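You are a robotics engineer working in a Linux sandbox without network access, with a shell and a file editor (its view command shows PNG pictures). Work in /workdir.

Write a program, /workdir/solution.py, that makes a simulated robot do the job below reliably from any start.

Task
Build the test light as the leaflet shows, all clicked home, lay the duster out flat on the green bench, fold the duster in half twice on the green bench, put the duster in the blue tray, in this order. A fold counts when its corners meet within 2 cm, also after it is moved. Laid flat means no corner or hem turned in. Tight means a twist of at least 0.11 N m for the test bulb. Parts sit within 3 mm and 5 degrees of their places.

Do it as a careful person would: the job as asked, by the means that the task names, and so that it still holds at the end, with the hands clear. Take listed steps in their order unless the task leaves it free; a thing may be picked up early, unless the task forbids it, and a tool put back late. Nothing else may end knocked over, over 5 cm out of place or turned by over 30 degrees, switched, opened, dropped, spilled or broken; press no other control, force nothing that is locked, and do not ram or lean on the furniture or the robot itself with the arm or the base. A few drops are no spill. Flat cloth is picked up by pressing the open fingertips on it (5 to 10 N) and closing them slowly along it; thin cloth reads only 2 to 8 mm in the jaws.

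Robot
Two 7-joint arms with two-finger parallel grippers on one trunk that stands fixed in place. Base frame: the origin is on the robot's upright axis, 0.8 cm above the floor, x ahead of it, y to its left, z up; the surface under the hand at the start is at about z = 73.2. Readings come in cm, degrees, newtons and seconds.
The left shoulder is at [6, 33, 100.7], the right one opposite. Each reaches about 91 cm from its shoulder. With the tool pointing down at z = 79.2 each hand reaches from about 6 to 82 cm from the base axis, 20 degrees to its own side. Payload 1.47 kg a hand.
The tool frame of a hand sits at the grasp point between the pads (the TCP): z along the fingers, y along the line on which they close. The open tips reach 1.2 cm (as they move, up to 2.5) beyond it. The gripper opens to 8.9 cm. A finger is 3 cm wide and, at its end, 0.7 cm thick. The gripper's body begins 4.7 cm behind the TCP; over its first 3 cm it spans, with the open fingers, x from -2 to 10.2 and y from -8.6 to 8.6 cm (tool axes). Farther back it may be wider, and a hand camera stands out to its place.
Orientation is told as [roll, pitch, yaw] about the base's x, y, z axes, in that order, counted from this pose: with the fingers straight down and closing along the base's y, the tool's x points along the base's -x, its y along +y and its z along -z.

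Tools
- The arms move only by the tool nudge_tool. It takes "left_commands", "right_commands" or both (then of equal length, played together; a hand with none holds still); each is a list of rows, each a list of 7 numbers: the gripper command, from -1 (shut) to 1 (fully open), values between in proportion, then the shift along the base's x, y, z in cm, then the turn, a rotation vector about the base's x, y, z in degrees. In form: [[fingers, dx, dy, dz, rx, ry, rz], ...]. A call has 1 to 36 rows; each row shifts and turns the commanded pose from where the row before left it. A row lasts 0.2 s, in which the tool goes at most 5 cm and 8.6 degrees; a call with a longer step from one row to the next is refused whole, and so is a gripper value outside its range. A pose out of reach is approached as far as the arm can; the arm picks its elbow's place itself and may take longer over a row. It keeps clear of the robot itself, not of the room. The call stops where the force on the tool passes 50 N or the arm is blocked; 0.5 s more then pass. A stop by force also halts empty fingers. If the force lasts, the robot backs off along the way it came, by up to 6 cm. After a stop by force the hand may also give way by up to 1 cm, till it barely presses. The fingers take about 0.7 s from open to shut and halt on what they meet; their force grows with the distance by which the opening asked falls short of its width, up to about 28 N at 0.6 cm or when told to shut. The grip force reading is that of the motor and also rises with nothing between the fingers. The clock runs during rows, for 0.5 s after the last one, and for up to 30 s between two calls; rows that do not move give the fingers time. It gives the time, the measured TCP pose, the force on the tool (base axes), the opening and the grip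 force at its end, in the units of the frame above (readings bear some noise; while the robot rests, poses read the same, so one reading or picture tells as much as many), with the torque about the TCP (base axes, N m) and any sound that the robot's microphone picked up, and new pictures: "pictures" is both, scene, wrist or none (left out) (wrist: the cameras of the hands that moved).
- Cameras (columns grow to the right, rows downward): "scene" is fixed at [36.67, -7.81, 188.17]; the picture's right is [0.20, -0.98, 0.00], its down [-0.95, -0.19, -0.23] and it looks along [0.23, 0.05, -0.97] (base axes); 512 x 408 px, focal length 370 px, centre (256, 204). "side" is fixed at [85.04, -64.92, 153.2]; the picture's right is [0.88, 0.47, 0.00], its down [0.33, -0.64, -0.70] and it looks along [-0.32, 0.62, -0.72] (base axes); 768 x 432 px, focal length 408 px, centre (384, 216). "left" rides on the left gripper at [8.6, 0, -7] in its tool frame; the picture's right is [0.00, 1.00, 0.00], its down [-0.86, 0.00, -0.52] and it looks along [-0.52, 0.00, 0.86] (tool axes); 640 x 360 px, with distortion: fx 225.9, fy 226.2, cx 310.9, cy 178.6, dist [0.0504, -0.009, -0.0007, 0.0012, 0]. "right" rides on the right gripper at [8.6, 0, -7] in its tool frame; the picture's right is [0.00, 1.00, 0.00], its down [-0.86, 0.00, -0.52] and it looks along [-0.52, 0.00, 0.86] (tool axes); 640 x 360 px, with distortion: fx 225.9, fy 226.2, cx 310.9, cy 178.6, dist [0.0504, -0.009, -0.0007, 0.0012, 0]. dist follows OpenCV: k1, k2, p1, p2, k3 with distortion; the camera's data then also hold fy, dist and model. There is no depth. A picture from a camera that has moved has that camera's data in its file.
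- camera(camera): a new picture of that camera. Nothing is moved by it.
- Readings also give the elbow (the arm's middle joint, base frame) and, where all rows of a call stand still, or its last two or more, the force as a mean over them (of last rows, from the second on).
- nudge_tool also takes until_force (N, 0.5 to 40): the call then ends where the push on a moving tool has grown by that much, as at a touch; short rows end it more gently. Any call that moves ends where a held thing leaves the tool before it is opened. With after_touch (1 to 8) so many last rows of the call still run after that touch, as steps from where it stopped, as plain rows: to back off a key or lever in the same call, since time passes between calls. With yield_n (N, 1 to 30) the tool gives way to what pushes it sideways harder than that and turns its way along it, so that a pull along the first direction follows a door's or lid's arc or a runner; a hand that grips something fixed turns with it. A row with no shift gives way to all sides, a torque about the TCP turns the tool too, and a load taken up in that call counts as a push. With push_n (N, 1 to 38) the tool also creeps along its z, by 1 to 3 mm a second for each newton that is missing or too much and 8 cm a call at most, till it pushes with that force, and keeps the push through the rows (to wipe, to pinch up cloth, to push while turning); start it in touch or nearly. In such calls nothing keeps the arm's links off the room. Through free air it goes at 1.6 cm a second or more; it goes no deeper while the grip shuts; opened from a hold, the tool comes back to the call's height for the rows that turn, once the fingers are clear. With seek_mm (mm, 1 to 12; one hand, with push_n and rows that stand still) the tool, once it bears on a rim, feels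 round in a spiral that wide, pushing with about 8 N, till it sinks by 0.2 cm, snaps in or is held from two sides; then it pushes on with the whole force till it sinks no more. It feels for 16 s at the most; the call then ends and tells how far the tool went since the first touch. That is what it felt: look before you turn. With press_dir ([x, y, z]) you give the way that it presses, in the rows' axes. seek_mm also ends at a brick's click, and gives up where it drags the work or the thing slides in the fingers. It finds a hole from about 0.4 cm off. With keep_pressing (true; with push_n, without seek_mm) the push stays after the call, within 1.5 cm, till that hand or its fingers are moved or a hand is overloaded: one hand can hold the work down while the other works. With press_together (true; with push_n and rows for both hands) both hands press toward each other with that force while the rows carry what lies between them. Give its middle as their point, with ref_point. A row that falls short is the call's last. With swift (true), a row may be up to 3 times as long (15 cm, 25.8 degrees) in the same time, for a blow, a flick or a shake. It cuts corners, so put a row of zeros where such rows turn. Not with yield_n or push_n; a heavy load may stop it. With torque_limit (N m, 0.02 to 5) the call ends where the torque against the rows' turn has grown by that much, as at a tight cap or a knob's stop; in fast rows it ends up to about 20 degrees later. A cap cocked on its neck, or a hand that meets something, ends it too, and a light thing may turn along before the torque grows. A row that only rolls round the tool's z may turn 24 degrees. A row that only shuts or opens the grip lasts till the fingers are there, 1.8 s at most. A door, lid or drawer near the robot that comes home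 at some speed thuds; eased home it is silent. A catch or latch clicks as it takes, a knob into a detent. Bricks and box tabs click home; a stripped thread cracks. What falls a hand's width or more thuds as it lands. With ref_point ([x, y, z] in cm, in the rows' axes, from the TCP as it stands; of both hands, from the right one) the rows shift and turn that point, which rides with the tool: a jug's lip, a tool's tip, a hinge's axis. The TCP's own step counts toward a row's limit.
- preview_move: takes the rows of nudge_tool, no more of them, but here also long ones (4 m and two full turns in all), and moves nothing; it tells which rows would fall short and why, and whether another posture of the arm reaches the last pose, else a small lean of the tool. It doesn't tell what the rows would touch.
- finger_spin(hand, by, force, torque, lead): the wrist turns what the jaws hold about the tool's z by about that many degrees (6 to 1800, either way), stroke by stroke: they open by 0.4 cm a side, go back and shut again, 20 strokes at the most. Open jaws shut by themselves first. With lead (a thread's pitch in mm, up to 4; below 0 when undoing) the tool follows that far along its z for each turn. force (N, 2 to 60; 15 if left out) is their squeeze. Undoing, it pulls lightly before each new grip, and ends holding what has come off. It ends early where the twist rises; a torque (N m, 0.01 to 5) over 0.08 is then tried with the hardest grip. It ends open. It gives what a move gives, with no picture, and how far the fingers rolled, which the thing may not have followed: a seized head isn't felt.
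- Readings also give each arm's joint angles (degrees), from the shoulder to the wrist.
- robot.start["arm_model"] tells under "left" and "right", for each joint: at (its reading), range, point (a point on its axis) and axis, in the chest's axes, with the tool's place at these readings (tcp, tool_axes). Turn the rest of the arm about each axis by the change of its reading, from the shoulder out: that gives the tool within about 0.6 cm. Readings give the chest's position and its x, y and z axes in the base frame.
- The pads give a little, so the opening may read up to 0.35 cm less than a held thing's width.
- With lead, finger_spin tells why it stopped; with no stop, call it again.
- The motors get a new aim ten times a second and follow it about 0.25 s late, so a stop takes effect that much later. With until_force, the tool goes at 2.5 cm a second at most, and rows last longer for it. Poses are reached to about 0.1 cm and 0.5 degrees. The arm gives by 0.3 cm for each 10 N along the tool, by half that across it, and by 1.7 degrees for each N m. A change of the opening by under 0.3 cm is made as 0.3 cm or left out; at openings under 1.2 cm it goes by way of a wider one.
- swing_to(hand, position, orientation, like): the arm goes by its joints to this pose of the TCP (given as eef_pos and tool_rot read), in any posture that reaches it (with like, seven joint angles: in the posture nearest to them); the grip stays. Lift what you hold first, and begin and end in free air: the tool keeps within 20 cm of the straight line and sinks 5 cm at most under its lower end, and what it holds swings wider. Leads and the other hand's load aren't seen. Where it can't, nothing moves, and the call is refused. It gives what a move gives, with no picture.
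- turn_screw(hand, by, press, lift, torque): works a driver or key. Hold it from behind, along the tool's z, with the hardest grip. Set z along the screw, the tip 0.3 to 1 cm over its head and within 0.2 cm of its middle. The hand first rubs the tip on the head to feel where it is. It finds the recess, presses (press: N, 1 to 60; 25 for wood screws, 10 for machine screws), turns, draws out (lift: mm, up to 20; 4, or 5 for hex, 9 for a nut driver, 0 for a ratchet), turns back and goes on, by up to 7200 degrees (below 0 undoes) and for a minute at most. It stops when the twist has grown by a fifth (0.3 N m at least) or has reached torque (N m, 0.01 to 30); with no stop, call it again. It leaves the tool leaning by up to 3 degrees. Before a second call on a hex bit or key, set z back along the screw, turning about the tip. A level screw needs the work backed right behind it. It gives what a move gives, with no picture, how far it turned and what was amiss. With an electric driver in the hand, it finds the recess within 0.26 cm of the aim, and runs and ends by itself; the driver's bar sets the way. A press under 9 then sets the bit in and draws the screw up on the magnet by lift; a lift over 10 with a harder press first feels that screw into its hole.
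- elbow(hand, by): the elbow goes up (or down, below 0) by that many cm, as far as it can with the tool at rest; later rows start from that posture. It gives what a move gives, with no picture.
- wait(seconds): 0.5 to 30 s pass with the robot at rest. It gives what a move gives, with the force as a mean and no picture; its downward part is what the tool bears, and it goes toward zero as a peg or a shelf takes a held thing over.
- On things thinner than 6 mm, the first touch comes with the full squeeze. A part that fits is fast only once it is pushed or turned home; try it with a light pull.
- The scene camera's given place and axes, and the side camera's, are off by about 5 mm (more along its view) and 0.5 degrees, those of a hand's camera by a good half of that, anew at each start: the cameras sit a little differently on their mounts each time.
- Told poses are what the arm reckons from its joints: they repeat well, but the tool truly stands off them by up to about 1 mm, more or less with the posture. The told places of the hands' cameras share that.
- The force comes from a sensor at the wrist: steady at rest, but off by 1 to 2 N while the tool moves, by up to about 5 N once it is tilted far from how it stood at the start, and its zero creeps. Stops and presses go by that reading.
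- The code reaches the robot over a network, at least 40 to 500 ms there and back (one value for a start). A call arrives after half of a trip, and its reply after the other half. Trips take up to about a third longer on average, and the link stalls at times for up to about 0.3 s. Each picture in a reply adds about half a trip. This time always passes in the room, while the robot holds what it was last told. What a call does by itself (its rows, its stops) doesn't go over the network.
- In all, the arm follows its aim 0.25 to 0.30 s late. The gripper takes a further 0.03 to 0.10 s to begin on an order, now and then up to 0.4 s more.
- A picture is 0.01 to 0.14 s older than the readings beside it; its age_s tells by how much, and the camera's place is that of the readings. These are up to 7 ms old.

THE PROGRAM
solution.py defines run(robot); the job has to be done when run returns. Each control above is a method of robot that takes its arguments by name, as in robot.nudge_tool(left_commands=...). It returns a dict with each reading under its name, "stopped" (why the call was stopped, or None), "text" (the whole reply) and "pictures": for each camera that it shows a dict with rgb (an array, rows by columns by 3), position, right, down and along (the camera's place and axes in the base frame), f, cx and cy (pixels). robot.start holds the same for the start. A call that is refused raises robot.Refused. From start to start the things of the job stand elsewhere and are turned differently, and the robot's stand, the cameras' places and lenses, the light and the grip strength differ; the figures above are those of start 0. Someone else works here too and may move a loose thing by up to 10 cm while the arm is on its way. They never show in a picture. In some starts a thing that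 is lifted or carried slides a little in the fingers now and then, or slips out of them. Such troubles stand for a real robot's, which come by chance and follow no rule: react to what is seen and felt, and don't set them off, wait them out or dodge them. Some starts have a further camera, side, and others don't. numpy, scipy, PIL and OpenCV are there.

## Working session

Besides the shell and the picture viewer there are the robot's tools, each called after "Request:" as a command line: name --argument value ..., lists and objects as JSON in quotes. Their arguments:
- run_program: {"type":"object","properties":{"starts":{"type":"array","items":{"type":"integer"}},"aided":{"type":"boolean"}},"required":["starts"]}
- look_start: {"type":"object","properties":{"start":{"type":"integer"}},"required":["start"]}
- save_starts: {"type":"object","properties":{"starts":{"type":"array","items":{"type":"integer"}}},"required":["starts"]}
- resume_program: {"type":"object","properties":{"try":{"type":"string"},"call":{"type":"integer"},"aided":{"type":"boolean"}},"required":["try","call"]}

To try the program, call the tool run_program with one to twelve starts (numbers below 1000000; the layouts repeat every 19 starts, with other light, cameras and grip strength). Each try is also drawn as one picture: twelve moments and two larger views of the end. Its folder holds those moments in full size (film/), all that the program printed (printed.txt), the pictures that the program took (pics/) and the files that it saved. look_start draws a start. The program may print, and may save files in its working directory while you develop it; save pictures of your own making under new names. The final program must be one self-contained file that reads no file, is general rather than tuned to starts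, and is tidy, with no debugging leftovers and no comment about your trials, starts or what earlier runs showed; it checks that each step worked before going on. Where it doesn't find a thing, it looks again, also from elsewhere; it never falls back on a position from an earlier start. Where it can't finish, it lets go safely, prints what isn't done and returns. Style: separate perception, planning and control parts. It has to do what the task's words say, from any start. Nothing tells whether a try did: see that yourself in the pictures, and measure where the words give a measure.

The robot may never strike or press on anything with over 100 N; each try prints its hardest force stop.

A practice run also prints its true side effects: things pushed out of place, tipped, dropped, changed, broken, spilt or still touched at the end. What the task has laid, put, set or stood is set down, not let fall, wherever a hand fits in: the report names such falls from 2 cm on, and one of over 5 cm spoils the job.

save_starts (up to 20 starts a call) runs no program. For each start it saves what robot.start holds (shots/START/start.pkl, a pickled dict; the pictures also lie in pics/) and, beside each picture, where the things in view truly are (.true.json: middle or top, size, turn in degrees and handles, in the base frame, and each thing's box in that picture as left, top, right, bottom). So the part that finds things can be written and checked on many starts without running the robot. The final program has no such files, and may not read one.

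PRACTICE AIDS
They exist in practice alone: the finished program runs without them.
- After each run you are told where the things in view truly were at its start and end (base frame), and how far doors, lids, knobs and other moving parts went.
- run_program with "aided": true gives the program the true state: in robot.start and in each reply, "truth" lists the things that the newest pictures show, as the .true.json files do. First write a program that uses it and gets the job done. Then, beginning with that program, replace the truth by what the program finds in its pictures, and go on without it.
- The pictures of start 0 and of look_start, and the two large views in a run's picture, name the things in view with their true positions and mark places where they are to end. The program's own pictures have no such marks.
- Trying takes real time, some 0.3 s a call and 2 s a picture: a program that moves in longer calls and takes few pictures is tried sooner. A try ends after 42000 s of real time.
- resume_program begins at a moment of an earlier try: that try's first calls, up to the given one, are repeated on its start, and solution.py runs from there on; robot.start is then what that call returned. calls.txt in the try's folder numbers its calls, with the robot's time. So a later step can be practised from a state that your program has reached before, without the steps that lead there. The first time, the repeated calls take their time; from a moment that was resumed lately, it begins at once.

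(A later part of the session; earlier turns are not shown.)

Request:
run_program --starts '[0,1,2,3,4,8,16,17]' --aided true

```text
start 0: the program ran to its end; ended at 3150 s after 2413 calls; force stops 7, the hardest at 50 N; side effects: none; picture: runs/063_start0/film.png
truly, at the start (base frame, cm): skirt ring middle [49.9, 7.2, 74.1], turned -20.0 degrees; bulb holder middle [47.7, -13.7, 75.2], turned -111.0 degrees; test bulb middle [46.7, -5.9, 75.1], turned -150.0 degrees; switch module middle [41.1, -17.2, 74.4], turned -87.0 degrees; fuse bridge middle [73.8, -14.7, 73.9], turned 166.0 degrees; pilot neon middle [56.5, 2.7, 73.9], turned -66.0 degrees; probe terminal middle [74.8, -7.2, 73.9], turned -104.0 degrees; duster middle [63.7, 20.2, 75.1], its own corners [[54.6, 23.7, 73.3], [59.8, 17.1, 73.3], [67.5, 6.4, 74.4], [69.7, 28.3, 73.3]], 32% lying open; green bench top [69.8, -27.5, 73.2], turned -94.0 degrees; blue tray top [60.3, 47.0, 73.6], turned -94.0 degrees; solder reel middle [55.4, -38.4, 77.5], turned -94.0 degrees; folded beige shorts middle [52.0, -40.7, 75.6], turned -93.0 degrees; folded beige shorts middle [50.0, -42.1, 74.0], turned -96.0 degrees; red tape middle [48.3, -46.4, 77.4], turned -94.0 degrees
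truly, at the end (base frame, cm): skirt ring middle [59.1, -2.9, 78.3], turned -18.0 degrees; bulb holder middle [59.1, -2.9, 77.6], turned -107.0 degrees; test bulb middle [59.1, -2.9, 81.3], turned 1.0 degrees; switch module middle [41.1, -17.2, 74.4], turned -87.0 degrees; fuse bridge middle [73.8, -14.7, 73.9], turned 166.0 degrees; pilot neon middle [56.5, 2.7, 73.9], turned -66.0 degrees; probe terminal middle [74.8, -7.2, 73.9], turned -104.0 degrees; duster middle [63.7, 20.2, 75.1], its own corners [[54.6, 23.7, 73.3], [59.8, 17.1, 73.3], [67.5, 6.4, 74.4], [69.7, 28.3, 73.3]], 32% lying open; green bench top [69.8, -27.5, 73.2], turned -94.0 degrees; blue tray top [60.3, 47.0, 73.6], turned -94.0 degrees; blue tray middle [60.3, 47.0, 74.6], turned -94.0 degrees; leaflet middle [93.1, -8.1, 86.5], turned -97.0 degrees; solder reel middle [55.4, -38.4, 77.5], turned -94.0 degrees; folded beige shorts middle [52.0, -40.7, 75.6], turned -93.0 degrees; folded beige shorts middle [50.0, -42.1, 74.0], turned -96.0 degrees
test bulb: it didn't click home; looking again
test bulb: it didn't click home; looking again
test bulb: it didn't click home; looking again
test bulb: it didn't click home; looking again
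test bulb: it didn't click home; looking again
test bulb: it didn't click home; looking again
test bulb: it didn't click home; looking again
test bulb: it didn't click home; looking again
test bulb: it didn't click home; looking again
test bulb: it didn't click home; looking again
test bulb: it didn't click home; looking again
test bulb: it didn't click home; looking again
test bulb: it didn't click home; looking again
test bulb: it didn't click home; looking again
test bulb: it didn't click home; looking again

start 1: the program ran to its end; ended at 3045 s after 1755 calls; force stops 3, the hardest at 50 N; side effects: none; picture: runs/063_start1/film.png
truly, at the start (base frame, cm): skirt ring middle [32.5, 29.6, 75.0], turned 155.0 degrees; bulb holder middle [39.8, 10.4, 76.1], turned 42.0 degrees; test bulb middle [64.1, 24.6, 75.9], turned -124.0 degrees; switch module middle [37.6, 18.4, 75.2], turned -50.0 degrees; fuse bridge middle [62.9, 5.2, 74.8], turned -92.0 degrees; pilot neon middle [51.8, 34.4, 74.8], turned 148.0 degrees; probe terminal middle [70.4, 7.7, 74.8], turned -98.0 degrees; duster middle [41.4, 54.1, 75.7], its own corners [[33.3, 58.2, 74.1], [37.4, 51.0, 74.2], [43.9, 49.3, 77.6], [49.5, 61.7, 74.3]], 31% lying open; green bench top [61.6, 4.1, 74.1], turned -86.0 degrees; blue tray top [41.5, 76.4, 74.5], turned -86.0 degrees; solder reel middle [49.0, -8.8, 78.4], turned -86.0 degrees; folded beige shorts middle [45.9, -11.6, 76.5], turned -85.0 degrees; folded beige shorts middle [44.2, -13.2, 74.8], turned -87.0 degrees; red tape middle [43.1, -17.7, 78.2], turned -86.0 degrees; dish middle [67.9, -13.5, 75.2], turned -86.0 degrees; blue tray middle [41.5, 76.4, 75.5], turned -86.0 degrees
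truly, at the end (base frame, cm): skirt ring middle [47.6, 26.9, 79.0], turned 22.0 degrees; bulb holder middle [47.5, 26.9, 78.3], turned -91.0 degrees; test bulb middle [47.5, 26.9, 82.0], turned -118.0 degrees; switch module middle [47.9, 21.2, 77.4], turned -86.0 degrees; fuse bridge middle [50.3, 16.1, 77.4], turned 94.0 degrees; pilot neon middle [51.8, 34.4, 74.8], turned 148.0 degrees; probe terminal middle [63.4, 43.3, 75.2], turned 62.0 degrees; duster middle [41.4, 54.1, 75.7], its own corners [[33.3, 58.2, 74.1], [37.4, 51.0, 74.2], [43.9, 49.3, 77.6], [49.5, 61.7, 74.3]], 31% lying open; green bench top [61.6, 4.1, 74.1], turned -86.0 degrees; blue tray top [41.5, 76.4, 74.5], turned -86.0 degrees; leaflet middle [80.6, 35.9, 87.3], turned -91.0 degrees; red tape middle [43.1, -17.7, 78.2], turned -86.0 degrees; solder reel middle [49.0, -8.8, 78.4], turned -86.0 degrees; folded beige shorts middle [45.9, -11.6, 76.5], turned -85.0 degrees; folded beige shorts middle [44.2, -13.2, 74.8], turned -87.0 degrees; dish middle [67.9, -13.5, 75.2], turned -86.0 degrees
probe terminal: there is no clear way for the hand; looking again

start 2: the program ran to its end; ended at 24605 s after 16049 calls; force stops 4, the hardest at 50 N; side effects: none; picture: runs/063_start2/film.png
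truly, at the start (base frame, cm): skirt ring middle [35.4, -9.8, 74.5], turned -144.0 degrees; bulb holder middle [39.5, 15.2, 75.6], turned -82.0 degrees; test bulb middle [35.4, 6.1, 75.5], turned 133.0 degrees; switch module middle [51.9, 8.6, 74.8], turned 60.0 degrees; fuse bridge middle [45.9, 11.0, 74.3], turned 31.0 degrees; pilot neon middle [69.4, -6.5, 74.3], turned -53.0 degrees; probe terminal middle [60.6, 12.5, 74.3], turned 27.0 degrees; duster middle [56.8, 24.1, 75.3], its own corners [[51.5, 32.8, 73.7], [51.4, 22.5, 73.7], [57.3, 19.0, 77.2], [66.0, 29.5, 73.7]], 30% lying open; green bench top [62.1, -21.7, 73.6], turned -93.0 degrees; blue tray top [50.8, 52.5, 74.0], turned -93.0 degrees; solder reel middle [48.0, -33.0, 77.9], turned -93.0 degrees; folded beige shorts middle [44.7, -35.4, 76.0], turned -92.0 degrees; blue tray middle [50.8, 52.5, 75.0], turned -93.0 degrees; folded beige shorts middle [42.7, -36.8, 74.4], turned -94.0 degrees; red tape middle [41.1, -41.1, 77.8], turned -93.0 degrees
truly, at the end (base frame, cm): skirt ring middle [50.8, 2.7, 78.5], turned -27.0 degrees; bulb holder middle [50.8, 2.6, 77.8], turned 33.0 degrees; test bulb middle [50.8, 2.6, 81.6], turned -141.0 degrees; switch module middle [50.5, -3.1, 77.0], turned -93.0 degrees; fuse bridge middle [43.0, 13.9, 74.7], turned 87.0 degrees; pilot neon middle [69.4, -6.5, 74.3], turned -53.0 degrees; probe terminal middle [60.6, 12.5, 74.3], turned 27.0 degrees; duster middle [56.8, 24.1, 75.3], its own corners [[51.5, 32.8, 73.7], [51.4, 22.5, 73.7], [57.3, 19.0, 77.2], [66.0, 29.5, 73.7]], 30% lying open; green bench top [62.1, -21.7, 73.6], turned -93.0 degrees; blue tray top [50.8, 52.5, 74.0], turned -93.0 degrees; blue tray middle [50.8, 52.5, 75.0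], turned -93.0 degrees; leaflet middle [84.2, -0.6, 86.9], turned -94.0 degrees
test bulb: it doesn't get tight; looking again
test bulb: it doesn't get tight; looking again
test bulb: it doesn't get tight; looking again
test bulb: it doesn't get tight; looking again
test bulb: it doesn't get tight; looking again
test bulb: it doesn't get tight; looking again
test bulb: it doesn't get tight; looking again
test bulb: it doesn't get tight; looking again
test bulb: it doesn't get tight; looking again
test bulb: it doesn't get tight; looking again
fuse bridge: there is no clear way for the hand; looking again
fuse bridge: there is no clear way for the hand; looking again
fuse bridge: there is no clear way for the hand; looking again
fuse bridge: there is no clear way for the hand; looking again
fuse bridge: there is no clear way for the hand; looking again
fuse bridge: there is no clear way for the hand; looking again
fuse bridge: there is no clear way for the hand; looking again
fuse bridge: there is no clear way for the hand; looking again
fuse bridge: there is no clear way for the hand; looking again
fuse bridge: there is no clear way for the hand; looking again
fuse bridge: there is no clear way for the hand; looking again
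fuse bridge: there is no clear way for the hand; looking again
fuse bridge: there is no clear way for the hand; looking again
fuse bridge: there is no clear way for the hand; looking again

start 3: the program ran to its end; ended at 13340 s after 10175 calls; force stops 0; side effects: none; picture: runs/063_start3/film.png
truly, at the start (base frame, cm): skirt ring middle [58.5, -18.9, 75.1], turned 69.0 degrees; bulb holder middle [63.5, 11.7, 76.2], turned -37.0 degrees; test bulb middle [75.1, 2.7, 76.0], turned 40.0 degrees; switch module middle [65.4, -0.3, 75.3], turned 173.0 degrees; fuse bridge middle [55.7, -10.9, 74.9], turned -163.0 degrees; pilot neon middle [52.4, -5.1, 74.9], turned -121.0 degrees; probe terminal middle [82.8, -27.8, 74.9], turned 73.0 degrees; duster middle [67.5, 21.6, 76.1], its own corners [[64.5, 31.3, 74.2], [61.4, 21.5, 74.3], [67.3, 20.0, 77.4], [77.1, 22.6, 74.4]], 27% lying open; green bench top [80.2, -28.3, 74.2], turned -97.0 degrees; blue tray top [74.4, 46.5, 74.6], turned -97.0 degrees; folded beige shorts middle [61.8, -40.7, 76.6], turned -96.0 degrees; solder reel middle [65.3, -38.6, 78.5], turned -97.0 degrees; folded beige shorts middle [59.7, -41.9, 74.9], turned -98.0 degrees; red tape middle [57.8, -46.2, 78.3], turned -97.0 degrees
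truly, at the end (base frame, cm): skirt ring middle [70.7, -3.3, 79.1], turned -54.0 degrees; bulb holder middle [70.7, -3.2, 78.4], turned -144.0 degrees; test bulb middle [70.7, -3.2, 82.1], turned 133.0 degrees; switch module middle [70.0, -8.9, 77.5], turned -97.0 degrees; fuse bridge middle [71.4, -14.4, 77.6], turned -97.0 degrees; pilot neon middle [52.4, -5.1, 74.9], turned -121.0 degrees; probe terminal middle [82.8, -27.8, 74.9], turned 73.0 degrees; duster middle [67.5, 21.5, 76.1], its own corners [[64.5, 31.3, 74.2], [61.4, 21.5, 74.3], [67.2, 19.9, 77.3], [77.1, 22.6, 74.4]], 27% lying open; green bench top [80.2, -28.3, 74.2], turned -97.0 degrees; blue tray top [74.4, 46.5, 74.6], turned -97.0 degrees; blue tray middle [74.4, 46.5, 75.6], turned -97.0 degrees; red tape middle [57.8, -46.2, 78.3], turned -97.0 degrees; folded beige shorts middle [61.8, -40.7, 76.6], turned -96.0 degrees; folded beige shorts middle [59.7, -41.9, 74.9], turned -98.0 degrees; solder reel middle [65.3, -38.6, 78.5], turned -97.0 degrees; leaflet middle [103.7, -1.3, 87.4], turned -93.0 degrees
test bulb: it doesn't get tight; looking again
test bulb: it doesn't get tight; looking again
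test bulb: it doesn't get tight; looking again
test bulb: it doesn't get tight; looking again
test bulb: it doesn't get tight; looking again

start 4: the program ran to its end; ended at 29559 s after 23399 calls; force stops 4, the hardest at 50 N; side effects: none; picture: runs/063_start4/film.png
truly, at the start (base frame, cm): skirt ring middle [35.9, -24.2, 75.1], turned 78.0 degrees; bulb holder middle [42.2, 2.9, 76.2], turned -35.0 degrees; test bulb middle [66.7, 3.6, 76.2], turned 118.0 degrees; switch module middle [43.8, -22.6, 75.4], turned 171.0 degrees; fuse bridge middle [38.2, -12.1, 74.9], turned -1.0 degrees; pilot neon middle [37.5, -6.5, 74.9], turned 15.0 degrees; probe terminal middle [57.4, -13.9, 74.9], turned 80.0 degrees; duster middle [56.2, 17.5, 76.0], its own corners [[49.1, 25.4, 74.5], [50.8, 15.9, 74.4], [56.4, 13.4, 77.7], [62.1, 22.8, 74.3]], 27% lying open; green bench top [63.7, -33.4, 74.2], turned -93.0 degrees; blue tray top [51.9, 40.6, 74.6], turned -93.0 degrees; solder reel middle [49.6, -44.8, 78.6], turned -93.0 degrees; folded beige shorts middle [46.3, -47.3, 76.7], turned -91.0 degrees; folded beige shorts middle [44.3, -48.7, 75.0], turned -94.0 degrees; red tape middle [42.8, -53.0, 78.4], turned -93.0 degrees; dish middle [67.9, -51.7, 75.3], turned -93.0 degrees
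truly, at the end (base frame, cm): skirt ring middle [52.3, -9.2, 79.3], turned -119.0 degrees; bulb holder middle [52.2, -9.2, 78.6], turned 121.0 degrees; test bulb middle [52.2, -9.2, 82.3], turned -173.0 degrees; switch module middle [43.8, -22.6, 75.4], turned 171.0 degrees; fuse bridge middle [38.2, -12.1, 74.9], turned -1.0 degrees; pilot neon middle [37.5, -6.5, 74.9], turned 15.0 degrees; probe terminal middle [57.4, -13.9, 74.9], turned 80.0 degrees; duster middle [56.2, 17.5, 76.0], its own corners [[49.1, 25.4, 74.5], [50.8, 15.9, 74.4], [56.4, 13.4, 77.7], [62.1, 22.8, 74.3]], 27% lying open; green bench top [63.7, -33.4, 74.2], turned -93.0 degrees; blue tray top [51.9, 40.6, 74.6], turned -93.0 degrees; blue tray middle [51.9, 40.6, 75.6], turned -93.0 degrees; leaflet middle [84.7, -1.5, 87.5], turned -89.0 degrees; solder reel middle [49.6, -44.8, 78.6], turned -93.0 degrees; folded beige shorts middle [46.3, -47.3, 76.7], turned -91.0 degrees; folded beige shorts middle [44.3, -48.7, 75.0], turned -94.0 degrees
test bulb: it doesn't get tight; looking again
test bulb: it didn't click home; looking again
test bulb: it doesn't get tight; looking again
test bulb: it doesn't get tight; looking again
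test bulb: it doesn't get tight; looking again
test bulb: it doesn't get tight; looking again
test bulb: it doesn't get tight; looking again
test bulb: it doesn't get tight; looking again
test bulb: it doesn't get tight; looking again
test bulb: it doesn't get tight; looking again
test bulb: it doesn't get tight; looking again
test bulb: it doesn't get tight; looking again
test bulb: it doesn't get tight; looking again
test bulb: it doesn't get tight; looking again
test bulb: it doesn't get tight; looking again

start 8: the program ran to its end; ended at 9547 s after 5847 calls; force stops 8, the hardest at 50 N; side effects: none; picture: runs/063_start8/film.png
truly, at the start (base frame, cm): skirt ring middle [42.4, 8.3, 73.9], turned 146.0 degrees; bulb holder middle [40.4, -16.7, 75.0], turned 95.0 degrees; test bulb middle [59.8, -1.3, 74.9], turned 77.0 degrees; switch module middle [43.1, -6.6, 74.2], turned -167.0 degrees; fuse bridge middle [72.6, -8.4, 73.7], turned -174.0 degrees; pilot neon middle [74.3, -25.4, 73.7], turned -142.0 degrees; probe terminal middle [64.0, 7.9, 73.7], turned -40.0 degrees; duster middle [51.1, 13.9, 74.9], its own corners [[43.7, 21.1, 73.1], [48.2, 12.1, 73.2], [53.3, 9.7, 76.1], [55.9, 21.2, 73.1]], 29% lying open; green bench top [66.9, -23.2, 73.0], turned -88.0 degrees; blue tray top [48.8, 49.6, 73.4], turned -88.0 degrees; solder reel middle [53.9, -35.8, 77.3], turned -88.0 degrees; folded beige shorts middle [50.7, -38.5, 75.4], turned -86.0 degrees; folded beige shorts middle [48.9, -40.0, 73.8], turned -89.0 degrees; red tape middle [47.7, -44.5, 77.2], turned -88.0 degrees; blue tray middle [48.8, 49.6, 74.4], turned -88.0 degrees
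truly, at the end (base frame, cm): skirt ring middle [53.4, -0.1, 77.9], turned 60.0 degrees; bulb holder middle [53.4, -0.1, 77.2], turned 13.0 degrees; test bulb middle [53.4, -0.1, 80.9], turned -84.0 degrees; switch module middle [53.6, -5.7, 76.4], turned -88.0 degrees; fuse bridge middle [55.8, -10.9, 76.4], turned -88.0 degrees; pilot neon middle [74.3, -25.4, 73.7], turned -142.0 degrees; probe terminal middle [64.0, 7.9, 73.7], turned -40.0 degrees; duster middle [51.1, 13.9, 74.9], its own corners [[43.7, 21.1, 73.1], [48.2, 12.1, 73.2], [53.3, 9.7, 76.1], [55.9, 21.2, 73.1]], 29% lying open; green bench top [66.9, -23.2, 73.0], turned -88.0 degrees; blue tray top [48.8, 49.6, 73.4], turned -88.0 degrees; red tape middle [47.7, -44.5, 77.2], turned -88.0 degrees; folded beige shorts middle [50.7, -38.5, 75.4], turned -86.0 degrees; solder reel middle [53.9, -35.8, 77.3], turned -88.0 degrees; folded beige shorts middle [48.9, -40.0, 73.8], turned -89.0 degrees; leaflet middle [85.5, 9.5, 86.3], turned -88.0 degrees; blue tray middle [48.8, 49.6, 74.4], turned -88.0 degrees
test bulb: it doesn't get tight; looking again
test bulb: it doesn't get tight; looking again
test bulb: it doesn't get tight; looking again
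switch: it isn't in the fingers; looking again
fuse bridge: it isn't in the fingers; looking again
Finding the board with the left hand: the board's seats aren't seen clearly

start 16: the program ran to its end; ended at 3394 s after 2479 calls; force stops 1, the hardest at 50 N; side effects: none; picture: runs/063_start16/film.png
truly, at the start (base frame, cm): skirt ring middle [36.4, 0.4, 75.1], turned -64.0 degrees; bulb holder middle [54.6, 24.3, 76.2], turned 142.0 degrees; test bulb middle [41.4, 13.3, 76.1], turned 180.0 degrees; switch module middle [35.3, 30.5, 75.4], turned 71.0 degrees; fuse bridge middle [44.9, 21.2, 74.9], turned 59.0 degrees; pilot neon middle [65.0, 25.9, 74.9], turned 72.0 degrees; probe terminal middle [67.9, 19.6, 74.9], turned -24.0 degrees; duster middle [48.5, 39.1, 75.8], its own corners [[38.8, 40.5, 74.3], [46.3, 34.9, 74.3], [50.8, 37.5, 77.3], [50.8, 50.3, 74.5]], 29% lying open; green bench top [67.2, -4.9, 74.2], turned -78.0 degrees; blue tray top [36.8, 63.7, 74.6], turned -78.0 degrees; solder reel middle [56.6, -19.5, 78.6], turned -78.0 degrees; folded beige shorts middle [54.0, -22.7, 76.6], turned -76.0 degrees; folded beige shorts middle [52.5, -24.5, 75.0], turned -79.0 degrees; red tape middle [52.1, -29.2, 78.4], turned -78.0 degrees; blue tray middle [36.8, 63.7, 75.6], turned -78.0 degrees
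truly, at the end (base frame, cm): skirt ring middle [50.0, 15.6, 79.1], turned 135.0 degrees; bulb holder middle [49.9, 15.6, 78.4], turned -21.0 degrees; test bulb middle [49.9, 15.6, 82.2], turned -55.0 degrees; switch module middle [51.2, 10.0, 77.6], turned -78.0 degrees; fuse bridge middle [54.3, 5.3, 77.7], turned 102.0 degrees; pilot neon middle [65.0, 25.9, 74.9], turned 72.0 degrees; probe terminal middle [67.9, 19.6, 74.9], turned -24.0 degrees; duster middle [48.5, 39.1, 75.8], its own corners [[38.8, 40.5, 74.3], [46.3, 34.9, 74.3], [50.8, 37.5, 77.3], [50.8, 50.3, 74.5]], 29% lying open; green bench top [67.2, -4.9, 74.2], turned -78.0 degrees; blue tray top [36.8, 63.7, 74.6], turned -78.0 degrees; solder reel middle [56.6, -19.5, 78.6], turned -78.0 degrees; folded beige shorts middle [54.0, -22.7, 76.6], turned -76.0 degrees; folded beige shorts middle [52.5, -24.5, 75.0], turned -79.0 degrees; blue tray middle [36.8, 63.7, 75.6], turned -78.0 degrees; red tape middle [52.1, -29.2, 78.4], turned -78.0 degrees; dish middle [76.0, -21.4, 75.3], turned -78.0 degrees
test bulb: it doesn't get tight; looking again
fuse bridge: it has moved; looking again
fuse bridge: it has moved; looking again
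fuse bridge: it isn't in the fingers; looking again
fuse bridge: there is no way to take it; looking again

start 17: the program ran to its end; ended at 770 s after 435 calls; force stops 0; side effects: none; picture: runs/063_start17/film.png
truly, at the start (base frame, cm): skirt ring middle [47.5, -20.7, 75.0], turned -105.0 degrees; bulb holder middle [44.0, -10.1, 76.1], turned 86.0 degrees; test bulb middle [66.4, -5.6, 78.0], turned -78.0 degrees; switch module middle [49.1, -14.3, 75.2], turned -2.0 degrees; fuse bridge middle [70.8, 1.2, 74.8], turned 74.0 degrees; pilot neon middle [49.3, -0.8, 74.8], turned -160.0 degrees; probe terminal middle [47.4, -4.8, 74.8], turned -27.0 degrees; duster middle [58.9, 19.4, 75.6], its own corners [[50.6, 23.6, 74.1], [56.0, 15.1, 74.2], [63.3, 19.4, 76.8], [64.8, 29.7, 74.2]], 29% lying open; green bench top [72.4, -30.2, 74.1], turned -90.0 degrees; blue tray top [57.7, 43.3, 74.5], turned -90.0 degrees; solder reel middle [58.9, -42.2, 78.4], turned -90.0 degrees; folded beige shorts middle [55.6, -44.7, 76.5], turned -89.0 degrees; folded beige shorts middle [53.8, -46.2, 74.8], turned -92.0 degrees; red tape middle [52.4, -50.7, 78.2], turned -90.0 degrees; blue tray middle [57.7, 43.3, 75.5], turned -90.0 degrees
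truly, at the end (base frame, cm): skirt ring middle [60.0, -6.5, 79.0], turned -15.0 degrees; bulb holder middle [60.0, -6.5, 78.3], turned -139.0 degrees; test bulb middle [60.0, -6.5, 82.0], turned 11.0 degrees; switch module middle [60.0, -12.2, 77.4], turned -90.0 degrees; fuse bridge middle [62.0, -17.5, 77.5], turned -90.0 degrees; pilot neon middle [49.3, -0.8, 74.8], turned -160.0 degrees; probe terminal middle [47.4, -4.8, 74.8], turned -27.0 degrees; duster middle [58.9, 19.4, 75.6], its own corners [[50.6, 23.6, 74.1], [56.0, 15.1, 74.2], [63.3, 19.4, 76.8], [64.8, 29.7, 74.2]], 29% lying open; green bench top [72.4, -30.2, 74.1], turned -90.0 degrees; blue tray top [57.7, 43.3, 74.5], turned -90.0 degrees; red tape middle [52.4, -50.7, 78.2], turned -90.0 degrees; folded beige shorts middle [55.6, -44.7, 76.5], turned -89.0 degrees; blue tray middle [57.7, 43.3, 75.5], turned -90.0 degrees; folded beige shorts middle [53.8, -46.2, 74.8], turned -92.0 degrees; solder reel middle [58.9, -42.2, 78.4], turned -90.0 degrees; leaflet middle [92.3, -7.5, 87.3], turned -95.0 degrees
```

```bash
cd /workdir && ./lg.sh 063
```

```text
== 063_start0 holder#80 ring#109 
 124    # 79 nudge_tool STOPPED stopped in row 2 (right hand): the held thing left the tool; the commanded pose is now the measured one
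 211    #129 heard: pop
 211  set True 3 [ 0.   -0.01  0.02] [0.27 0.42 0.3 ]
 249    #149 heard: pop
 374  wring #213 0.01
 438  wring #257 0.01
 499  wring #300 0.00
 538 PRINT #325 test bulb: it didn't click home; looking again
 629  wring #389 0.00
 690  wring #434 0.00
 750  wring #477 0.00
 810  wring #522 0.00
 861 PRINT #554 test bulb: it didn't click home; looking again
 954  wring #619 -0.01
== 063_start1 holder#80 ring#111 bulb#1136 switch#1182 bridge#1326 
 264    # 129 swing_to was refused: it found no way there; nothing moved
 362    #161 heard: pop
 362  set True 3 [0.16 0.06 0.21] [-3.98  0.38  4.8 ]
 596  wring #262 0.11
 701  wring #314 0.08
 803  wring #367 0.00
 911  wring #421 0.13
1040  wring #481 0.09
1146  wring #534 0.14
1178    # 551 nudge_tool STOPPED stopped in row 3 (left hand): the force on the tool passed its limit at 50 N (the readings are from after the stop); 
1251  wring #587 0.08
1359  wring #640 0.11
1490  wring #703 0.12
1604  wring #758 0.09
== 063_start16 holder#79 ring#110 bulb#2081 switch#2124 
 181  set True 3 [-0.07  0.09  0.  ] [-0.24 -0.15  0.7 ]
 265  set True 3 [-0.33 -0.48  0.38] [-1.45 -3.78 13.1 ]
 313    #153 heard: pop
 350    #163 heard: pop
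 382    #174 heard: pop
 399    #185 heard: pop
 417  wring #197 0.11
 498  wring #246 0.11
 577  wring #295 0.00
 653  wring #343 0.01
 755  wring #400 0.11
 837  wring #448 0.13
 921  wring #499 0.00
1003  wring #549 -0.01
== 063_start17 holder#77 ring#106 bulb#191 switch#231 
 284    #146 heard: pop
 383  wring #184 0.59
 535    # 271 swing_to was refused: it found no way there; nothing moved
 623 inspect #319 v54 bridge False [ 1.97 -5.82  3.27] t0 y-91 true [ 2.02 -5.77  3.4 ] t0
 699    # 368 swing_to was refused: it found no way there; nothing moved
 801 EXC Traceback (most recent call last):
                                ~~~~~^^^
<run_path>.Failure: the fuse bridge is nowhere to be seen

== 063_start2 holder#78 ring#108 bulb#15890 switch#15934 
 128  set True 2 [ 0.01 -0.    0.32] [-0.2   0.09  0.8 ]
 285    #129 heard: pop
 285  set True 3 [0.26 0.1  0.15] [-0.98  1.45  7.6 ]
 511  wring #211 -0.01
 599  wring #256 -0.01
 686  wring #301 0.00
 771  wring #346 0.00
 876  wring #398 0.00
 957  wring #443 0.01
1041  wring #488 0.00
1126  wring #534 0.00
1228  wring #588 0.01
1315  wring #634 0.00
1401  wring #680 0.01
== 063_start3 holder#76 ring#106 bulb#9935 switch#9980 
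 122    # 75 nudge_tool STOPPED stopped in row 3 (right hand): the held thing left the tool; the commanded pose is now the measured one
 224  set True 3 [-0.4  -0.01  0.86] [-0.11 -0.72  0.8 ]
 253    #148 heard: pop
 386    # 201 nudge_tool STOPPED stopped in row 3 (right hand): the arm was blocked (hand on something outside); the commanded pose is now the measure
 396    # 207 nudge_tool STOPPED stopped in row 3 (right hand): the arm was blocked (hand on something outside); the commanded pose is now the measure
 429  wring #230 0.13
 458    # 247 nudge_tool STOPPED stopped in row 3 (right hand): the arm was blocked (hand on something outside); the commanded pose is now the measure
 469    # 253 nudge_tool STOPPED stopped in row 3 (right hand): the arm was blocked (hand on something outside); the commanded pose is now the measure
 501  wring #275 0.13
 530    # 292 nudge_tool STOPPED stopped in row 3 (right hand): the arm was blocked (hand on something outside); the commanded pose is now the measure
 541    # 298 nudge_tool STOPPED stopped in row 3 (right hand): the arm was blocked (hand on something outside); the commanded pose is now the measure
 574  wring #320 0.10
 604    # 337 nudge_tool STOPPED stopped in row 3 (right hand): the arm was blocked (hand on something outside); the commanded pose is now the measure
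 615    # 343 nudge_tool STOPPED stopped in row 3 (right hand): the arm was blocked (hand on something outside); the commanded pose is now the measure
== 063_start4 holder#77 ring#107 
 215    #126 heard: pop
 264    #147 heard: pop
 278    #153 heard: pop
 308    #160 heard: pop
 395  wring #210 -0.01
 469  wring #258 0.00
 547  wring #309 -0.01
 625  wring #358 -0.01
 722  wring #415 -0.01
 801  wring #462 0.12
 888  wring #513 0.01
 959  wring #560 0.00
1047  wring #615 0.01
1124  wring #664 0.01
== 063_start8 holder#80 ring#111 bulb#5469 switch#5538 
 212  set True 3 [0.01 0.07 0.01] [-0.39  0.32  1.5 ]
 279    #132 heard: pop
 279  set True 3 [0.32 0.08 0.27] [ 0.08 -0.4   1.3 ]
 334    #154 heard: pop
 366    #162 heard: pop
 489  wring #218 0.02
 579  wring #264 0.01
 667  wring #309 0.01
 760  wring #356 0.00
 869  wring #408 0.00
 954  wring #453 0.03
1040  wring #498 0.00
1131  wring #544 0.01
1236  wring #596 0.01
```

```bash
cd /workdir && python - <<'E'
s=open('dev/hooks.py').read()
s=s.replace('''    _N[0]+=1
''','''    _N[0]+=1
    if _N[0]==1: LIMIT.append(time.time())
    if time.time()-LIMIT[1]>LIMIT[0]: raise TimeoutError('watchdog')
''').replace("TRUTH={}; _N=[0]","TRUTH={}; _N=[0]; LIMIT=[1500]")
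open('dev/hooks.py','w').write(s)
E
grep -n "" runs/063_start0/log.txt | sed -n '24,62p' | cut -c1-130 | cut -d: -f2-; echo; sed -n '20,44p' runs/063_start17/log.txt | cut -c1-130
```

```text
 199  over #126 v29 [-0.05  0.    2.97] true [ 0.    5.3  11.59] t3
 211    #129 heard: pop
 211  set True 3 [ 0.   -0.01  0.02] [0.27 0.42 0.3 ]
 212    #130 heard: snap
 222 inspect #139 v31 t bulb True [-0.05  5.14  8.84] t3 y29 true [0.01 5.2  8.69] t0
 238   bear #148 16 [-0.58 -1.65 16.6 ] [ 0.    5.19 11.29]
 249    #149 heard: pop
 268   bear #158 16 [-0.58 -1.55 16.6 ] [ 0.05  5.28 10.7 ]
 298   bear #166 16 [-0.78 -1.56 16.2 ] [ 0.    5.29 10.8 ]
 326  feel #179 0.08
 342   bear #188 41 [ 0.79  0.16 39.6 ] [-0.04  5.13 14.26]
 358   bear #199 16 [-0.36 -0.53 14.6 ] [-0.05  5.21 10.58]
 374  wring #213 0.01
 389  feel #224 0.07
 405   bear #232 41 [-1.06 -0.58 39.2 ] [-0.01  5.18 14.27]
 421   bear #243 16 [-0.99 -0.18 14.5 ] [ 0.01  5.22 10.55]
 438  wring #257 0.01
 451  feel #268 0.10
 467   bear #276 41 [-1.26 -0.6  39.1 ] [-0.03  5.21 14.26]
 482   bear #286 16 [-1.03 -0.98 15.2 ] [ 0.01  5.21 10.57]
 499  wring #300 0.00
 515  feel #312 0.06
 531   bear #321 41 [-1.07 -0.48 40.4 ] [-0.03  5.19 14.23]
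 538 PRINT #325 test bulb: it didn't click home; looking again
 546 inspect #333 v33 t bulb True [-0.04  5.19  8.3 ] t1 y-2 true [0.01 5.2  8.09] t0
 562   bear #342 16 [-0.42 -1.04 17.5 ] [-0.04  5.19 10.88]
 581  feel #355 0.08
 597   bear #364 41 [ 0.58  0.25 39.5 ] [-0.09  5.15 14.25]
 612   bear #375 16 [-0.63 -0.95 15.6 ] [-0.    5.23 10.93]
 629  wring #389 0.00
 643  feel #400 0.07
 659   bear #409 41 [-1.42 -1.11 40.6 ] [-0.06  5.21 14.25]
 674   bear #420 16 [-0.92 -1.07 15.8 ] [-0.    5.22 10.95]
 690  wring #434 0.00
 706  feel #445 0.09
 719   bear #453 41 [-1.37 -0.51 39.3 ] [-0.1   5.22 14.26]
 734   bear #463 16 [-0.81 -1.27 16.1 ] [-0.    5.21 10.9 ]
 750  wring #477 0.00
 763  feel #488 0.08

 207 inspect #112 v27 t bulb True [6.45 6.14 3.89] t0 y-90 true [6.36 6.15 3.9 ] t0
 207  plan right 0>0 w4.5 o6.3 grip[0.  0.  6.6] to [0.  5.2]
 220  took #119 4.44
 228  over #124 v29 [ 0.02 -0.01  2.92] true [-0.03  5.22 11.6 ] t0
 233  set True 1 [-0.    0.03  0.  ] [-0.   0.2  0.7]
 246 inspect #135 v31 t bulb True [-0.05  5.15  8.94] t3 y-0 true [-0.03  5.22  8.6 ] t0
 269   bear #145 16 [-0.3 -0.6 16.5] [-0.03  5.22 11.26]
 284    #146 heard: pop
 288    #148 heard: snap
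 302   bear #153 16 [-1.6  -0.71 15.8 ] [-0.12  5.22 11.  ]
 337   bear #163 16 [-0.3 -0.2 15. ] [-0.08  5.18 10.73]
 357   bear #170 16 [-1.9  -0.81 15.9 ] [ 0.01  5.19 10.54]
 383  wring #184 0.59
 393  feel #190 -0.09
 395 STATE bulb #191 t362
 406 inspect #199 v33 switch True [-10.88  -2.66   1.15] t0 y-91 true [-10.89  -2.64   1.1 ] t0
 407  plan right 8>8 w4.0 o5.8 grip[0.   0.15 3.45] to [ 0.  -0.5]
 419  took #206 4.0
 429  over #210 v35 [-0.03  0.01  2.11] true [-0.1  -0.48  5.4 ] t0
 433  set True 1 [0.01 0.01 0.15] [0.1 0.1 0.6]
 447 inspect #221 v37 switch True [ 0.09 -0.52  3.36] t1 y-179 true [-0.   -0.48  3.4 ] t0
 458  feel #226 0.05
 464    #229 heard: snap
 464   bear #229 41 [ 0.4 -0.2 18.7] [-0.   -0.5   6.88]
 467 STATE switch #231 t434
```

```bash
cd /workdir && cat > /tmp/q.py <<'E'
import re,sys,itertools
for s in (0,1,2,3,4,8,16):
    out=[]; on=False
    for l in open(f'runs/063_start{s}/log.txt'):
        if 'STATE ring' in l: on=True
        if 'STATE bulb' in l: break
        if not on: continue
        m=re.search(r'heard: (.*)',l)
        if m: out.append(m[1].upper())
        elif ' wring' in l: out.append('w' if abs(float(l.split()[-1]))<.05 else 'W' if float(l.split()[-1])<.22 else 'W%s'%l.split()[-1])
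        elif ' feel' in l: out.append('h' if float(l.split()[-1])>0 else 'l')
        elif 'PRINT' in l: out.append('|')
    print(s,''.join(x if len(x)==1 else ' '+x+' ' for x in out).replace('hw','.').replace('lW','o').replace('.'*10,'X')[-330:])
E
python /tmp/q.py; for s in 1 16 8 2; do echo "-- $s"; grep -B9 "STATE bulb" runs/063_start$s/log.txt | cut -c1-110|head -8; done; grep -h -A1 "heard: snap" runs/063_start*/log.txt | grep "bear.* 41" | awk '{$1="";$2="";$4="";print}' | tr -s ' ' | cut -d']' -f1 | awk '{printf "%s:%s ",$1,$NF}'
```

```text
0  POP  SNAP  POP ...h|....h|...h|.h|.h|..h|h|......h|.h|....h|.h|....h|.h|h|...h SNAP  POP wh|
1  POP hWhW.hWhWhWhWhWhWhWhWhWhWhWhWhWh SNAP  W0.76 l
2  POP XX....|XXX..|XXX..|XXX..|XX..hW.........|XXX..|XXX..|XXX..|XXX..|XXX..|X...h SNAP  W0.74 l
3 WhWhWhWh SNAP  POP  W0.66 lwlwhWhWhWlwlwhW|lwhWo.ooohWohWhWlwhWohWlwlwoohWlwlwoolwlwhWhWohWolwlwohW.hWohW.hWhWo.|lwohWohWhWlwhW.ohWhWlwoooooolwoolwhWlwhWlwhWhWooolwoohWlwoolwlwhWohW|oohWohWlwoo.lw.hWo.hWhWoo.lwhWlwlwhWooohWoolwlw.oooo.olwhW..lw|.oohWhWoolwoolwlw.hWohWhWhWhWhWohWoolw.lwolwo.hW.lwlwohW.hWhWlwoolw|hWh SNAP  W0.77 l
4 WXhW.|....hWhW.....hW..hW..hW.........hW....|X....hWX.......|..hWhW....hW.hW.........hW...hW.......|..hWX.........hW......hW..|...hW..hW.....hWX.hW.......|....hW.hWX.........hW..lw..|.....hW......hW......hW..hW.........|.hW.......hW.hW........hW..hW........|X.....hW......hW.........|.....hWhW........hW.hW........hW..hW..|XhWXX.|
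8  POP  SNAP  POP  SNAP  POP lwlwlwlwlwlwlwlwlw.lwlwlw.lwlwohWlwlwlwlwlwlw|lwlwlwlwlwlwlwlwlwlwlwlwlwlwlwlwlwlwlwlwlwlwlwlwlwlwolwlwlwlwlw|lwlwlwlwlwlwlwlwlwlwlwlwlwlwlwlwlwlwlwlwlwlwlwlwlwlwlwlwlwlwlwlw|lwlwlwlwlwlwlwlwlwlwlwlwlwlwlwlwlwlwlwlwlwl SNAP  POP  SNAP  W0.45 l
16  POP  SNAP  POP  SNAP  POP  SNAP  POP WhW..hWhW..lw....lw...lw......|....lw.lw.lwlw.lwh SNAP  W0.71 l
-- 1
2210   bear #1065 16 [-0.44 -0.57 14.7 ] [-0.03  5.22 10.62]
2240  wring #1080 0.13
2253   bear #1086 16 [ 0.08 -0.31 15.  ] [ 0.04  5.24 10.54]
2279  feel #1100 0.02
2292    #1106 heard: snap
2292   bear #1106 41 [-3.47 -0.86 26.9 ] [-0.03  5.2  14.23]
2318   bear #1120 16 [-0.78  0.26 16.5 ] [-0.06  5.22 10.59]
2334  wring #1129 0.76
-- 16
3312   bear #2014 16 [-1.4   0.62 15.5 ] [ 0.04  5.18 11.06]
3333  wring #2030 -0.01
3344   bear #2036 16 [-0.77  0.68 15.7 ] [ 0.02  5.11 11.11]
3364  feel #2049 0.04
3374    #2054 heard: snap
3374   bear #2054 41 [-2.37  1.34 25.1 ] [-0.    5.25 14.19]
3390   bear #2065 16 [-1.39  1.13 15.8 ] [ 0.01  5.18 11.1 ]
3402  wring #2074 0.71
-- 8
10439  feel #5437 -0.01
10453    # 5443 nudge_tool STOPPED stopped in row 3 (right hand): the force on the tool passed its limit at 50
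10453    #5443 heard: snap
10453   bear #5443 41 [-0.01 -0.3   0.6 ] [ 0.08  5.24 14.19]
10472   bear #5454 16 [-1.22 -0.45 16.7 ] [-0.07  5.21 11.02]
10485    #5461 heard: pop
10487    #5462 heard: snap
10487  wring #5462 0.45
-- 2
27766   bear #15834 16 [-1.27 -0.67 15.5 ] [-0.    5.22 11.04]
27790  wring #15848 0.00
27808  feel #15859 0.03
27821    # 15865 nudge_tool STOPPED stopped in row 3 (right hand): the force on the tool passed its limit at 5
27821    #15865 heard: snap
27821   bear #15865 41 [-0.68 -0.34  1.4 ] [ 0.07  5.19 14.28]
27835   bear #15873 16 [-0.12  0.39 14.1 ] [-0.04  5.19 11.08]
27853  wring #15883 0.74
#76:29.7 #2357:33.3 #76:22.7 #1106:26.9 #1177:25.3 #1323:18.8 #76:22.5 #2054:25.1 #2121:20.6 #75:20.8 #229:18.7 #75:26.4 #15865:1.4 #15931:21.1 #74:23.9 #9978:19.1 #74:25.6 #77:30.4 #5443:0.6 #5534:28.8 
```

```bash
cd /workdir && cat > /tmp/q.py <<'E'
import sys; sys.path.insert(0,'dev'); from pv import *
for s in (0,1,2,3,4,8,16,17):
  last=None; out=[]
  for f in sorted(glob.glob(f'runs/063_start{s}/v/*.pkl'))[18:90]:
    d=pickle.load(open(f,'rb')); T=d['truth']; F=d['frame']; h=T['bulb holder']; b=T['test bulb']
    x='%.1f/%d/%.1f/%d'%(apply(inverse(F),h['centre'])[2],h['yaw'],b['centre'][2]-h['centre'][2],wrap(b['yaw']-h['yaw']))
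    if x!=last and b['centre'][2]-h['centre'][2]>3: out.append(x)
    last=x
  print(s,*out[:9],'..',out[-1])
E
python /tmp/q.py; ls runs | sed -n '28,36p' | tr '\n' ' '; cut -c1-150 runs/031*/log.txt | head -30
```

```text
0 4.2/-17/7.4/92 4.2/-17/4.5/90 4.4/-121/3.7/110 4.4/129/3.7/110 4.4/50/3.7/110 4.4/12/3.7/109 4.4/-65/3.7/110 4.4/-170/3.7/110 4.4/175/3.7/109 .. 4.4/22/3.7/109
1 4.2/132/7.3/-27 4.3/140/4.4/-34 4.2/-91/3.7/-27 .. 4.2/-91/3.7/-27
2 4.2/11/7.3/-175 4.4/16/4.4/-180 4.4/-55/3.7/-155 4.4/109/3.7/-156 4.4/-102/3.7/-157 4.4/8/3.7/-157 4.4/-160/3.7/-158 4.4/31/3.7/-159 4.4/-89/3.7/-159 .. 4.2/33/3.8/-174
3 4.2/-82/6.6/-78 4.2/-82/4.4/-83 4.2/-109/3.7/-82 4.3/-157/3.7/-83 4.3/139/3.7/-83 4.3/23/3.7/-82 4.3/-115/3.7/-83 4.2/-144/3.7/-83 3.4/-144/3.7/-83 .. 4.2/-144/3.7/-83
4 4.2/55/7.2/64 4.1/55/4.5/64 4.3/-46/3.7/75 4.3/-85/3.7/72 4.3/74/3.7/71 4.3/118/3.7/71 4.3/180/3.7/69 4.3/58/3.7/68 4.3/109/3.7/68 .. 4.3/33/3.7/66
8 4.1/-174/7.1/-98 4.1/-174/4.5/-98 4.2/74/3.8/-88 4.2/115/3.8/-89 4.2/-95/3.8/-89 4.1/13/3.7/-97 .. 4.1/13/3.7/-97
16 4.1/-129/7.1/-34 4.1/-129/4.5/-36 4.3/98/3.7/-27 4.1/-21/3.8/-34 .. 4.1/-21/3.8/-34
17 4.2/-139/7.4/151 4.2/-139/4.4/151 4.2/-139/3.7/150 4.3/-139/3.7/150 4.2/-139/3.7/150 .. 4.2/-139/3.7/150
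021_start0 022_start0 023_start0 024_start0 025_start0 026_start0 027_start0 028_start0 029_start0   86 grip [ 0.01  5.46 10.55] 73.5 F [-0.3 -0.5 -0.6] T 0.01  
  88 lift [ 0.01  5.46 10.55] 73.5 F [-0.2 -0.3 -0.5] T 0.01  B 8.0 160.0 H 4.2 104.0 rel 56.0
  90 open [ 0.02  5.47 10.55] 73.5 F [-0.2 -0.5 -0.5] T 0.0  B 7.9 160.0 H 4.2 104.0 rel 56.0
  92 grip [ 0.01  5.46 10.6 ] 73.5 F [-0.1 -0.4 -0.4] T 0.01  
  95 lift [ 0.01  5.48 10.7 ] 73.5 F [-0.4 -0.5  1.3] T 0.01  B 8.1 160.0 H 4.4 104.0 rel 56.0
  97 open [ 0.02  5.49 10.72] 73.5 F [-0.1 -0.6 -0.5] T 0.01  B 8.1 160.0 H 4.4 104.0 rel 56.0
  99 grip [ 0.04  5.51 10.74] 73.5 F [-0.4 -0.6  1.4] T 0.01  
 100    bear [ 0.02  5.5  10.72] [-0.66 -0.65 10.8 ] 
 102    bear [-0.01  5.53 10.71] [-0.85 -0.76 18.5 ] 
 103    bear [-0.04  5.57 10.69] [-1.27 -0.49 26.6 ] 
 105    bear [-0.04  5.5  10.37] [-1.57 -0.51 32.3 ] heard: snap
 106    bear [-0.04  5.51 10.1 ] [ 1.09  0.18 32.  ] 
 107    bear [-0.01  5.48  9.79] [ 1.37  0.5  32.2 ] 
 109    bear [-0.03  5.47  9.51] [ 3.19  1.63 31.8 ] 
 111    bear [-0.15  5.33  8.27] [ 4.28  1.9  21.5 ] 
 113    bear [-0.15  5.33  8.24] [ 0.76 -0.85 31.8 ] 
 115    bear [-0.15  5.33  8.23] [ 0.73 -0.35 35.2 ] 
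 115 bear [-0.15  5.33  8.23] 73.6 F [ 0.7 -0.4 35.2] T 0.03 heard: snap B 8.0 160.0 H 4.2 104.0 rel 56.0
 117    bear [-0.13  5.34  8.25] [ 2.11  1.35 26.  ] 
 119    bear [-0.09  5.37  8.24] [ 1.54  0.91 18.2 ] 
 120    bear [-0.06  5.39  8.25] [1.8  1.53 8.1 ] 
 122    bear [-0.05  5.39  8.25] [-0.08 -0.31  4.  ] 
 122 ease [-0.05  5.39  8.25] 73.6 F [-0.1 -0.3  4. ] T 0.02  
 124 small [-0.06  5.39  8.26] 73.0 F [ 0. -1.  4.] T 0.72  B 8.0 160.0 H 4.2 104.0 rel 56.0
 125 small [-0.07  5.38  8.26] 71.0 F [ 1.2 -0.5  4. ] T 0.76  B 8.0 160.0 H 4.2 104.0 rel 56.0
 128 small [-0.07  5.39  8.27] 68.7 F [ 0.9 -0.2  3.6] T 0.62  B 8.0 160.0 H 4.2 104.0 rel 56.0
 130 small [-0.08  5.38  8.28] 66.6 F [ 0.6 -0.5  4.3] T 0.51  B 8.0 160.0 H 4.2 104.0 rel 56.0
 131 small [-0.11  5.33  8.28] 64.4 F [ 0.3 -0.6  4.4] T 0.46  B 8.0 160.0 H 4.2 104.0 rel 56.0
 133 small [-0.14  5.28  8.27] 62.5 F [-2.8 -1.7  5.4] T 0.52  B 8.0 160.0 H 4.2 104.0 rel 56.0
 135 small [-0.17  5.26  8.26] 60.9 F [-2.4 -1.7  5.2] T 0.59  B 8.0 160.0 H 4.2 104.0 rel 56.0
```

```bash
cd /workdir && cat > dev/t3.py <<'E'
def run(robot):
  try:
    LIMIT[0]=400
    c=load_state(robot,'/workdir/runs/063_start0/ring.state'); h=c.right; h.asked=6; b=Builder(c)
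    def rep(t,x=''):
        c.link.call('camera',camera='scene'); c.left.view(); H,B=TRUTH['bulb holder'],TRUTH['test bulb']
        log(t,h.pose[:3,3],h.force,'T%.2f'%h.twist,x[20:60],'H %.1f/%d rel %d'%(apply(inverse(h.frame),H['centre'])[2],H['yaw'],wrap(B['yaw']-H['yaw'])))
    globe=np.array([0,5.2,9.7]); st=plan_stroke(c.scene.space([BULB]),h,globe); rep('start')
    b.grip_bulb(globe,st[0],16); rep('grip')
    rep('slow',h.nudge(twist=-UP*48,count=6))
    rep('lim.15',h.nudge(twist=-UP*48,count=6,torque_limit=.15))
    rep('fast',h.nudge(twist=-UP*140,count=6))
    b.release_bulb(); rep('open'); h.move(raised(h.pose,2))
    c.scene.poses[BULB]=TIGHT_BULB
    b.press_home(BULB,TIGHT_BULB); rep('pressed')
  except Exception as e: log('EXC',traceback.format_exc()[-300:])
E
./build.sh dev/trace.py dev/t3.py
```

```text
(no output)
```

Request:
resume_program --try "063_start0" --call 213 --aided true

```text
start 0: the program ran to its end; ended at 392 s after 47 calls; force stops 0; side effects: none; picture: runs/064_start0/film.png
truly, at the start (base frame, cm): skirt ring middle [49.9, 7.2, 74.1], turned -20.0 degrees; bulb holder middle [47.7, -13.7, 75.2], turned -111.0 degrees; test bulb middle [46.7, -5.9, 75.1], turned -150.0 degrees; switch module middle [41.1, -17.2, 74.4], turned -87.0 degrees; fuse bridge middle [73.8, -14.7, 73.9], turned 166.0 degrees; pilot neon middle [56.5, 2.7, 73.9], turned -66.0 degrees; probe terminal middle [74.8, -7.2, 73.9], turned -104.0 degrees; duster middle [63.7, 20.2, 75.1], its own corners [[54.6, 23.7, 73.3], [59.8, 17.1, 73.3], [67.5, 6.4, 74.4], [69.7, 28.3, 73.3]], 32% lying open; green bench top [69.8, -27.5, 73.2], turned -94.0 degrees; blue tray top [60.3, 47.0, 73.6], turned -94.0 degrees; solder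 reel middle [55.4, -38.4, 77.5], turned -94.0 degrees; folded beige shorts middle [52.0, -40.7, 75.6], turned -93.0 degrees; folded beige shorts middle [50.0, -42.1, 74.0], turned -96.0 degrees; red tape middle [48.3, -46.4, 77.4], turned -94.0 degrees
truly, at the end (base frame, cm): skirt ring middle [59.1, -2.8, 78.3], turned 138.0 degrees; bulb holder middle [59.1, -2.9, 77.6], turned 50.0 degrees; test bulb middle [59.1, -2.9, 81.3], turned 158.0 degrees; switch module middle [41.1, -17.2, 74.4], turned -87.0 degrees; fuse bridge middle [73.8, -14.7, 73.9], turned 166.0 degrees; pilot neon middle [56.5, 2.7, 73.9], turned -66.0 degrees; probe terminal middle [74.8, -7.2, 73.9], turned -104.0 degrees; duster middle [63.7, 20.2, 75.1], its own corners [[54.6, 23.7, 73.3], [59.8, 17.1, 73.3], [67.5, 6.4, 74.4], [69.7, 28.3, 73.3]], 32% lying open; green bench top [69.8, -27.5, 73.2], turned -94.0 degrees; blue tray top [60.3, 47.0, 73.6], turned -94.0 degrees; blue tray middle [60.3, 47.0, 74.6], turned -94.0 degrees; leaflet middle [93.1, -8.1, 86.5], turned -97.0 degrees; solder reel middle [55.4, -38.4, 77.5], turned -94.0 degrees; folded beige shorts middle [52.0, -40.7, 75.6], turned -93.0 degrees; folded beige shorts middle [50.0, -42.1, 74.0], turned -96.0 degrees
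```

```bash
cd /workdir && ./last.sh 170
```

```text
 308 start [-0.12  5.14 10.68] [-0.16 -0.51 -0.8 ] T0.02  H 4.4/-76 rel 110
 316   bear #7 16 [-0.58 -0.25 16.2 ] [ 0.07  5.18 10.63]
 317 grip [ 0.07  5.18 10.63] [-0.58 -0.25 16.2 ] T0.00  H 4.3/-76 rel 110
 321 slow [ 0.03  5.12 10.62] [-2.82 -2.52 17.6 ] T0.02  H 4.3/-122 rel 109
 325 lim.15 [-0.02  5.2  10.6 ] [-2.62 -1.2  16.8 ] T0.02  H 4.3/-171 rel 109
 329 fast [ 0.    5.17 10.57] [-2.82 -1.22 17.2 ] T0.02  H 4.3/50 rel 108
 338 open [ 0.03  5.08 10.77] [-0.09 -0.11 -0.1 ] T0.01  H 4.4/50 rel 108
 344  feel #28 0.11
 359   bear #37 41 [ 0.61 -0.05 39.6 ] [-0.1   5.11 14.25]
 366 pressed [-0.35  4.88 16.42] [-0.2  -0.02 -0.3 ] T0.00  H 4.4/50 rel 108
260 391.4 s camera
```

```bash
cd /workdir && cat > dev/t3.py <<'E'
def run(robot):
  try:
    LIMIT[0]=400
    c=load_state(robot,'/workdir/runs/063_start0/ring.state'); h=c.right; h.asked=6; b=Builder(c)
    def rep(t,x=''):
        c.left.view(); H,B=TRUTH['bulb holder'],TRUTH['test bulb']
        log(t,h.pose[:3,3],h.force,'w%.2f T%.2f'%(h.opening,h.twist),x[30:70],'H %.1f/%d rel %d'%(apply(inverse(h.frame),H['centre'])[2],H['yaw'],wrap(B['yaw']-H['yaw'])))
    globe=np.array([0,5.2,9.7]); st=plan_stroke(c.scene.space([BULB]),h,globe); R=st[3]
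    h.move(globe_grip(globe,R)); h.rest()
    rep('down',h.move(tips_at([0,5.2,4.6],R,4.6),opening=5.2,step=.2,until_force=3))
    h.nudge(UP*.2); rep('grip',h.fingers(0,0,0))
    for f in (10,18,24,28,32,36,40):
        h.bear(f); rep('f%d'%f)
        if c.link.sounds[-1:]==['snap'] and len(c.link.sounds)>1: break
    for i in range(10):
        rep('turn',h.nudge(twist=-UP*3))
        if h.twist>.25: break
    b.release_bulb(); rep('open')
  except Exception as e: log('EXC',traceback.format_exc()[-300:])
E
sed -i 's/f>10 and log/f>100 and log/' dev/trace.py; ./build.sh dev/trace.py dev/t3.py
```

```text
(no output)
```

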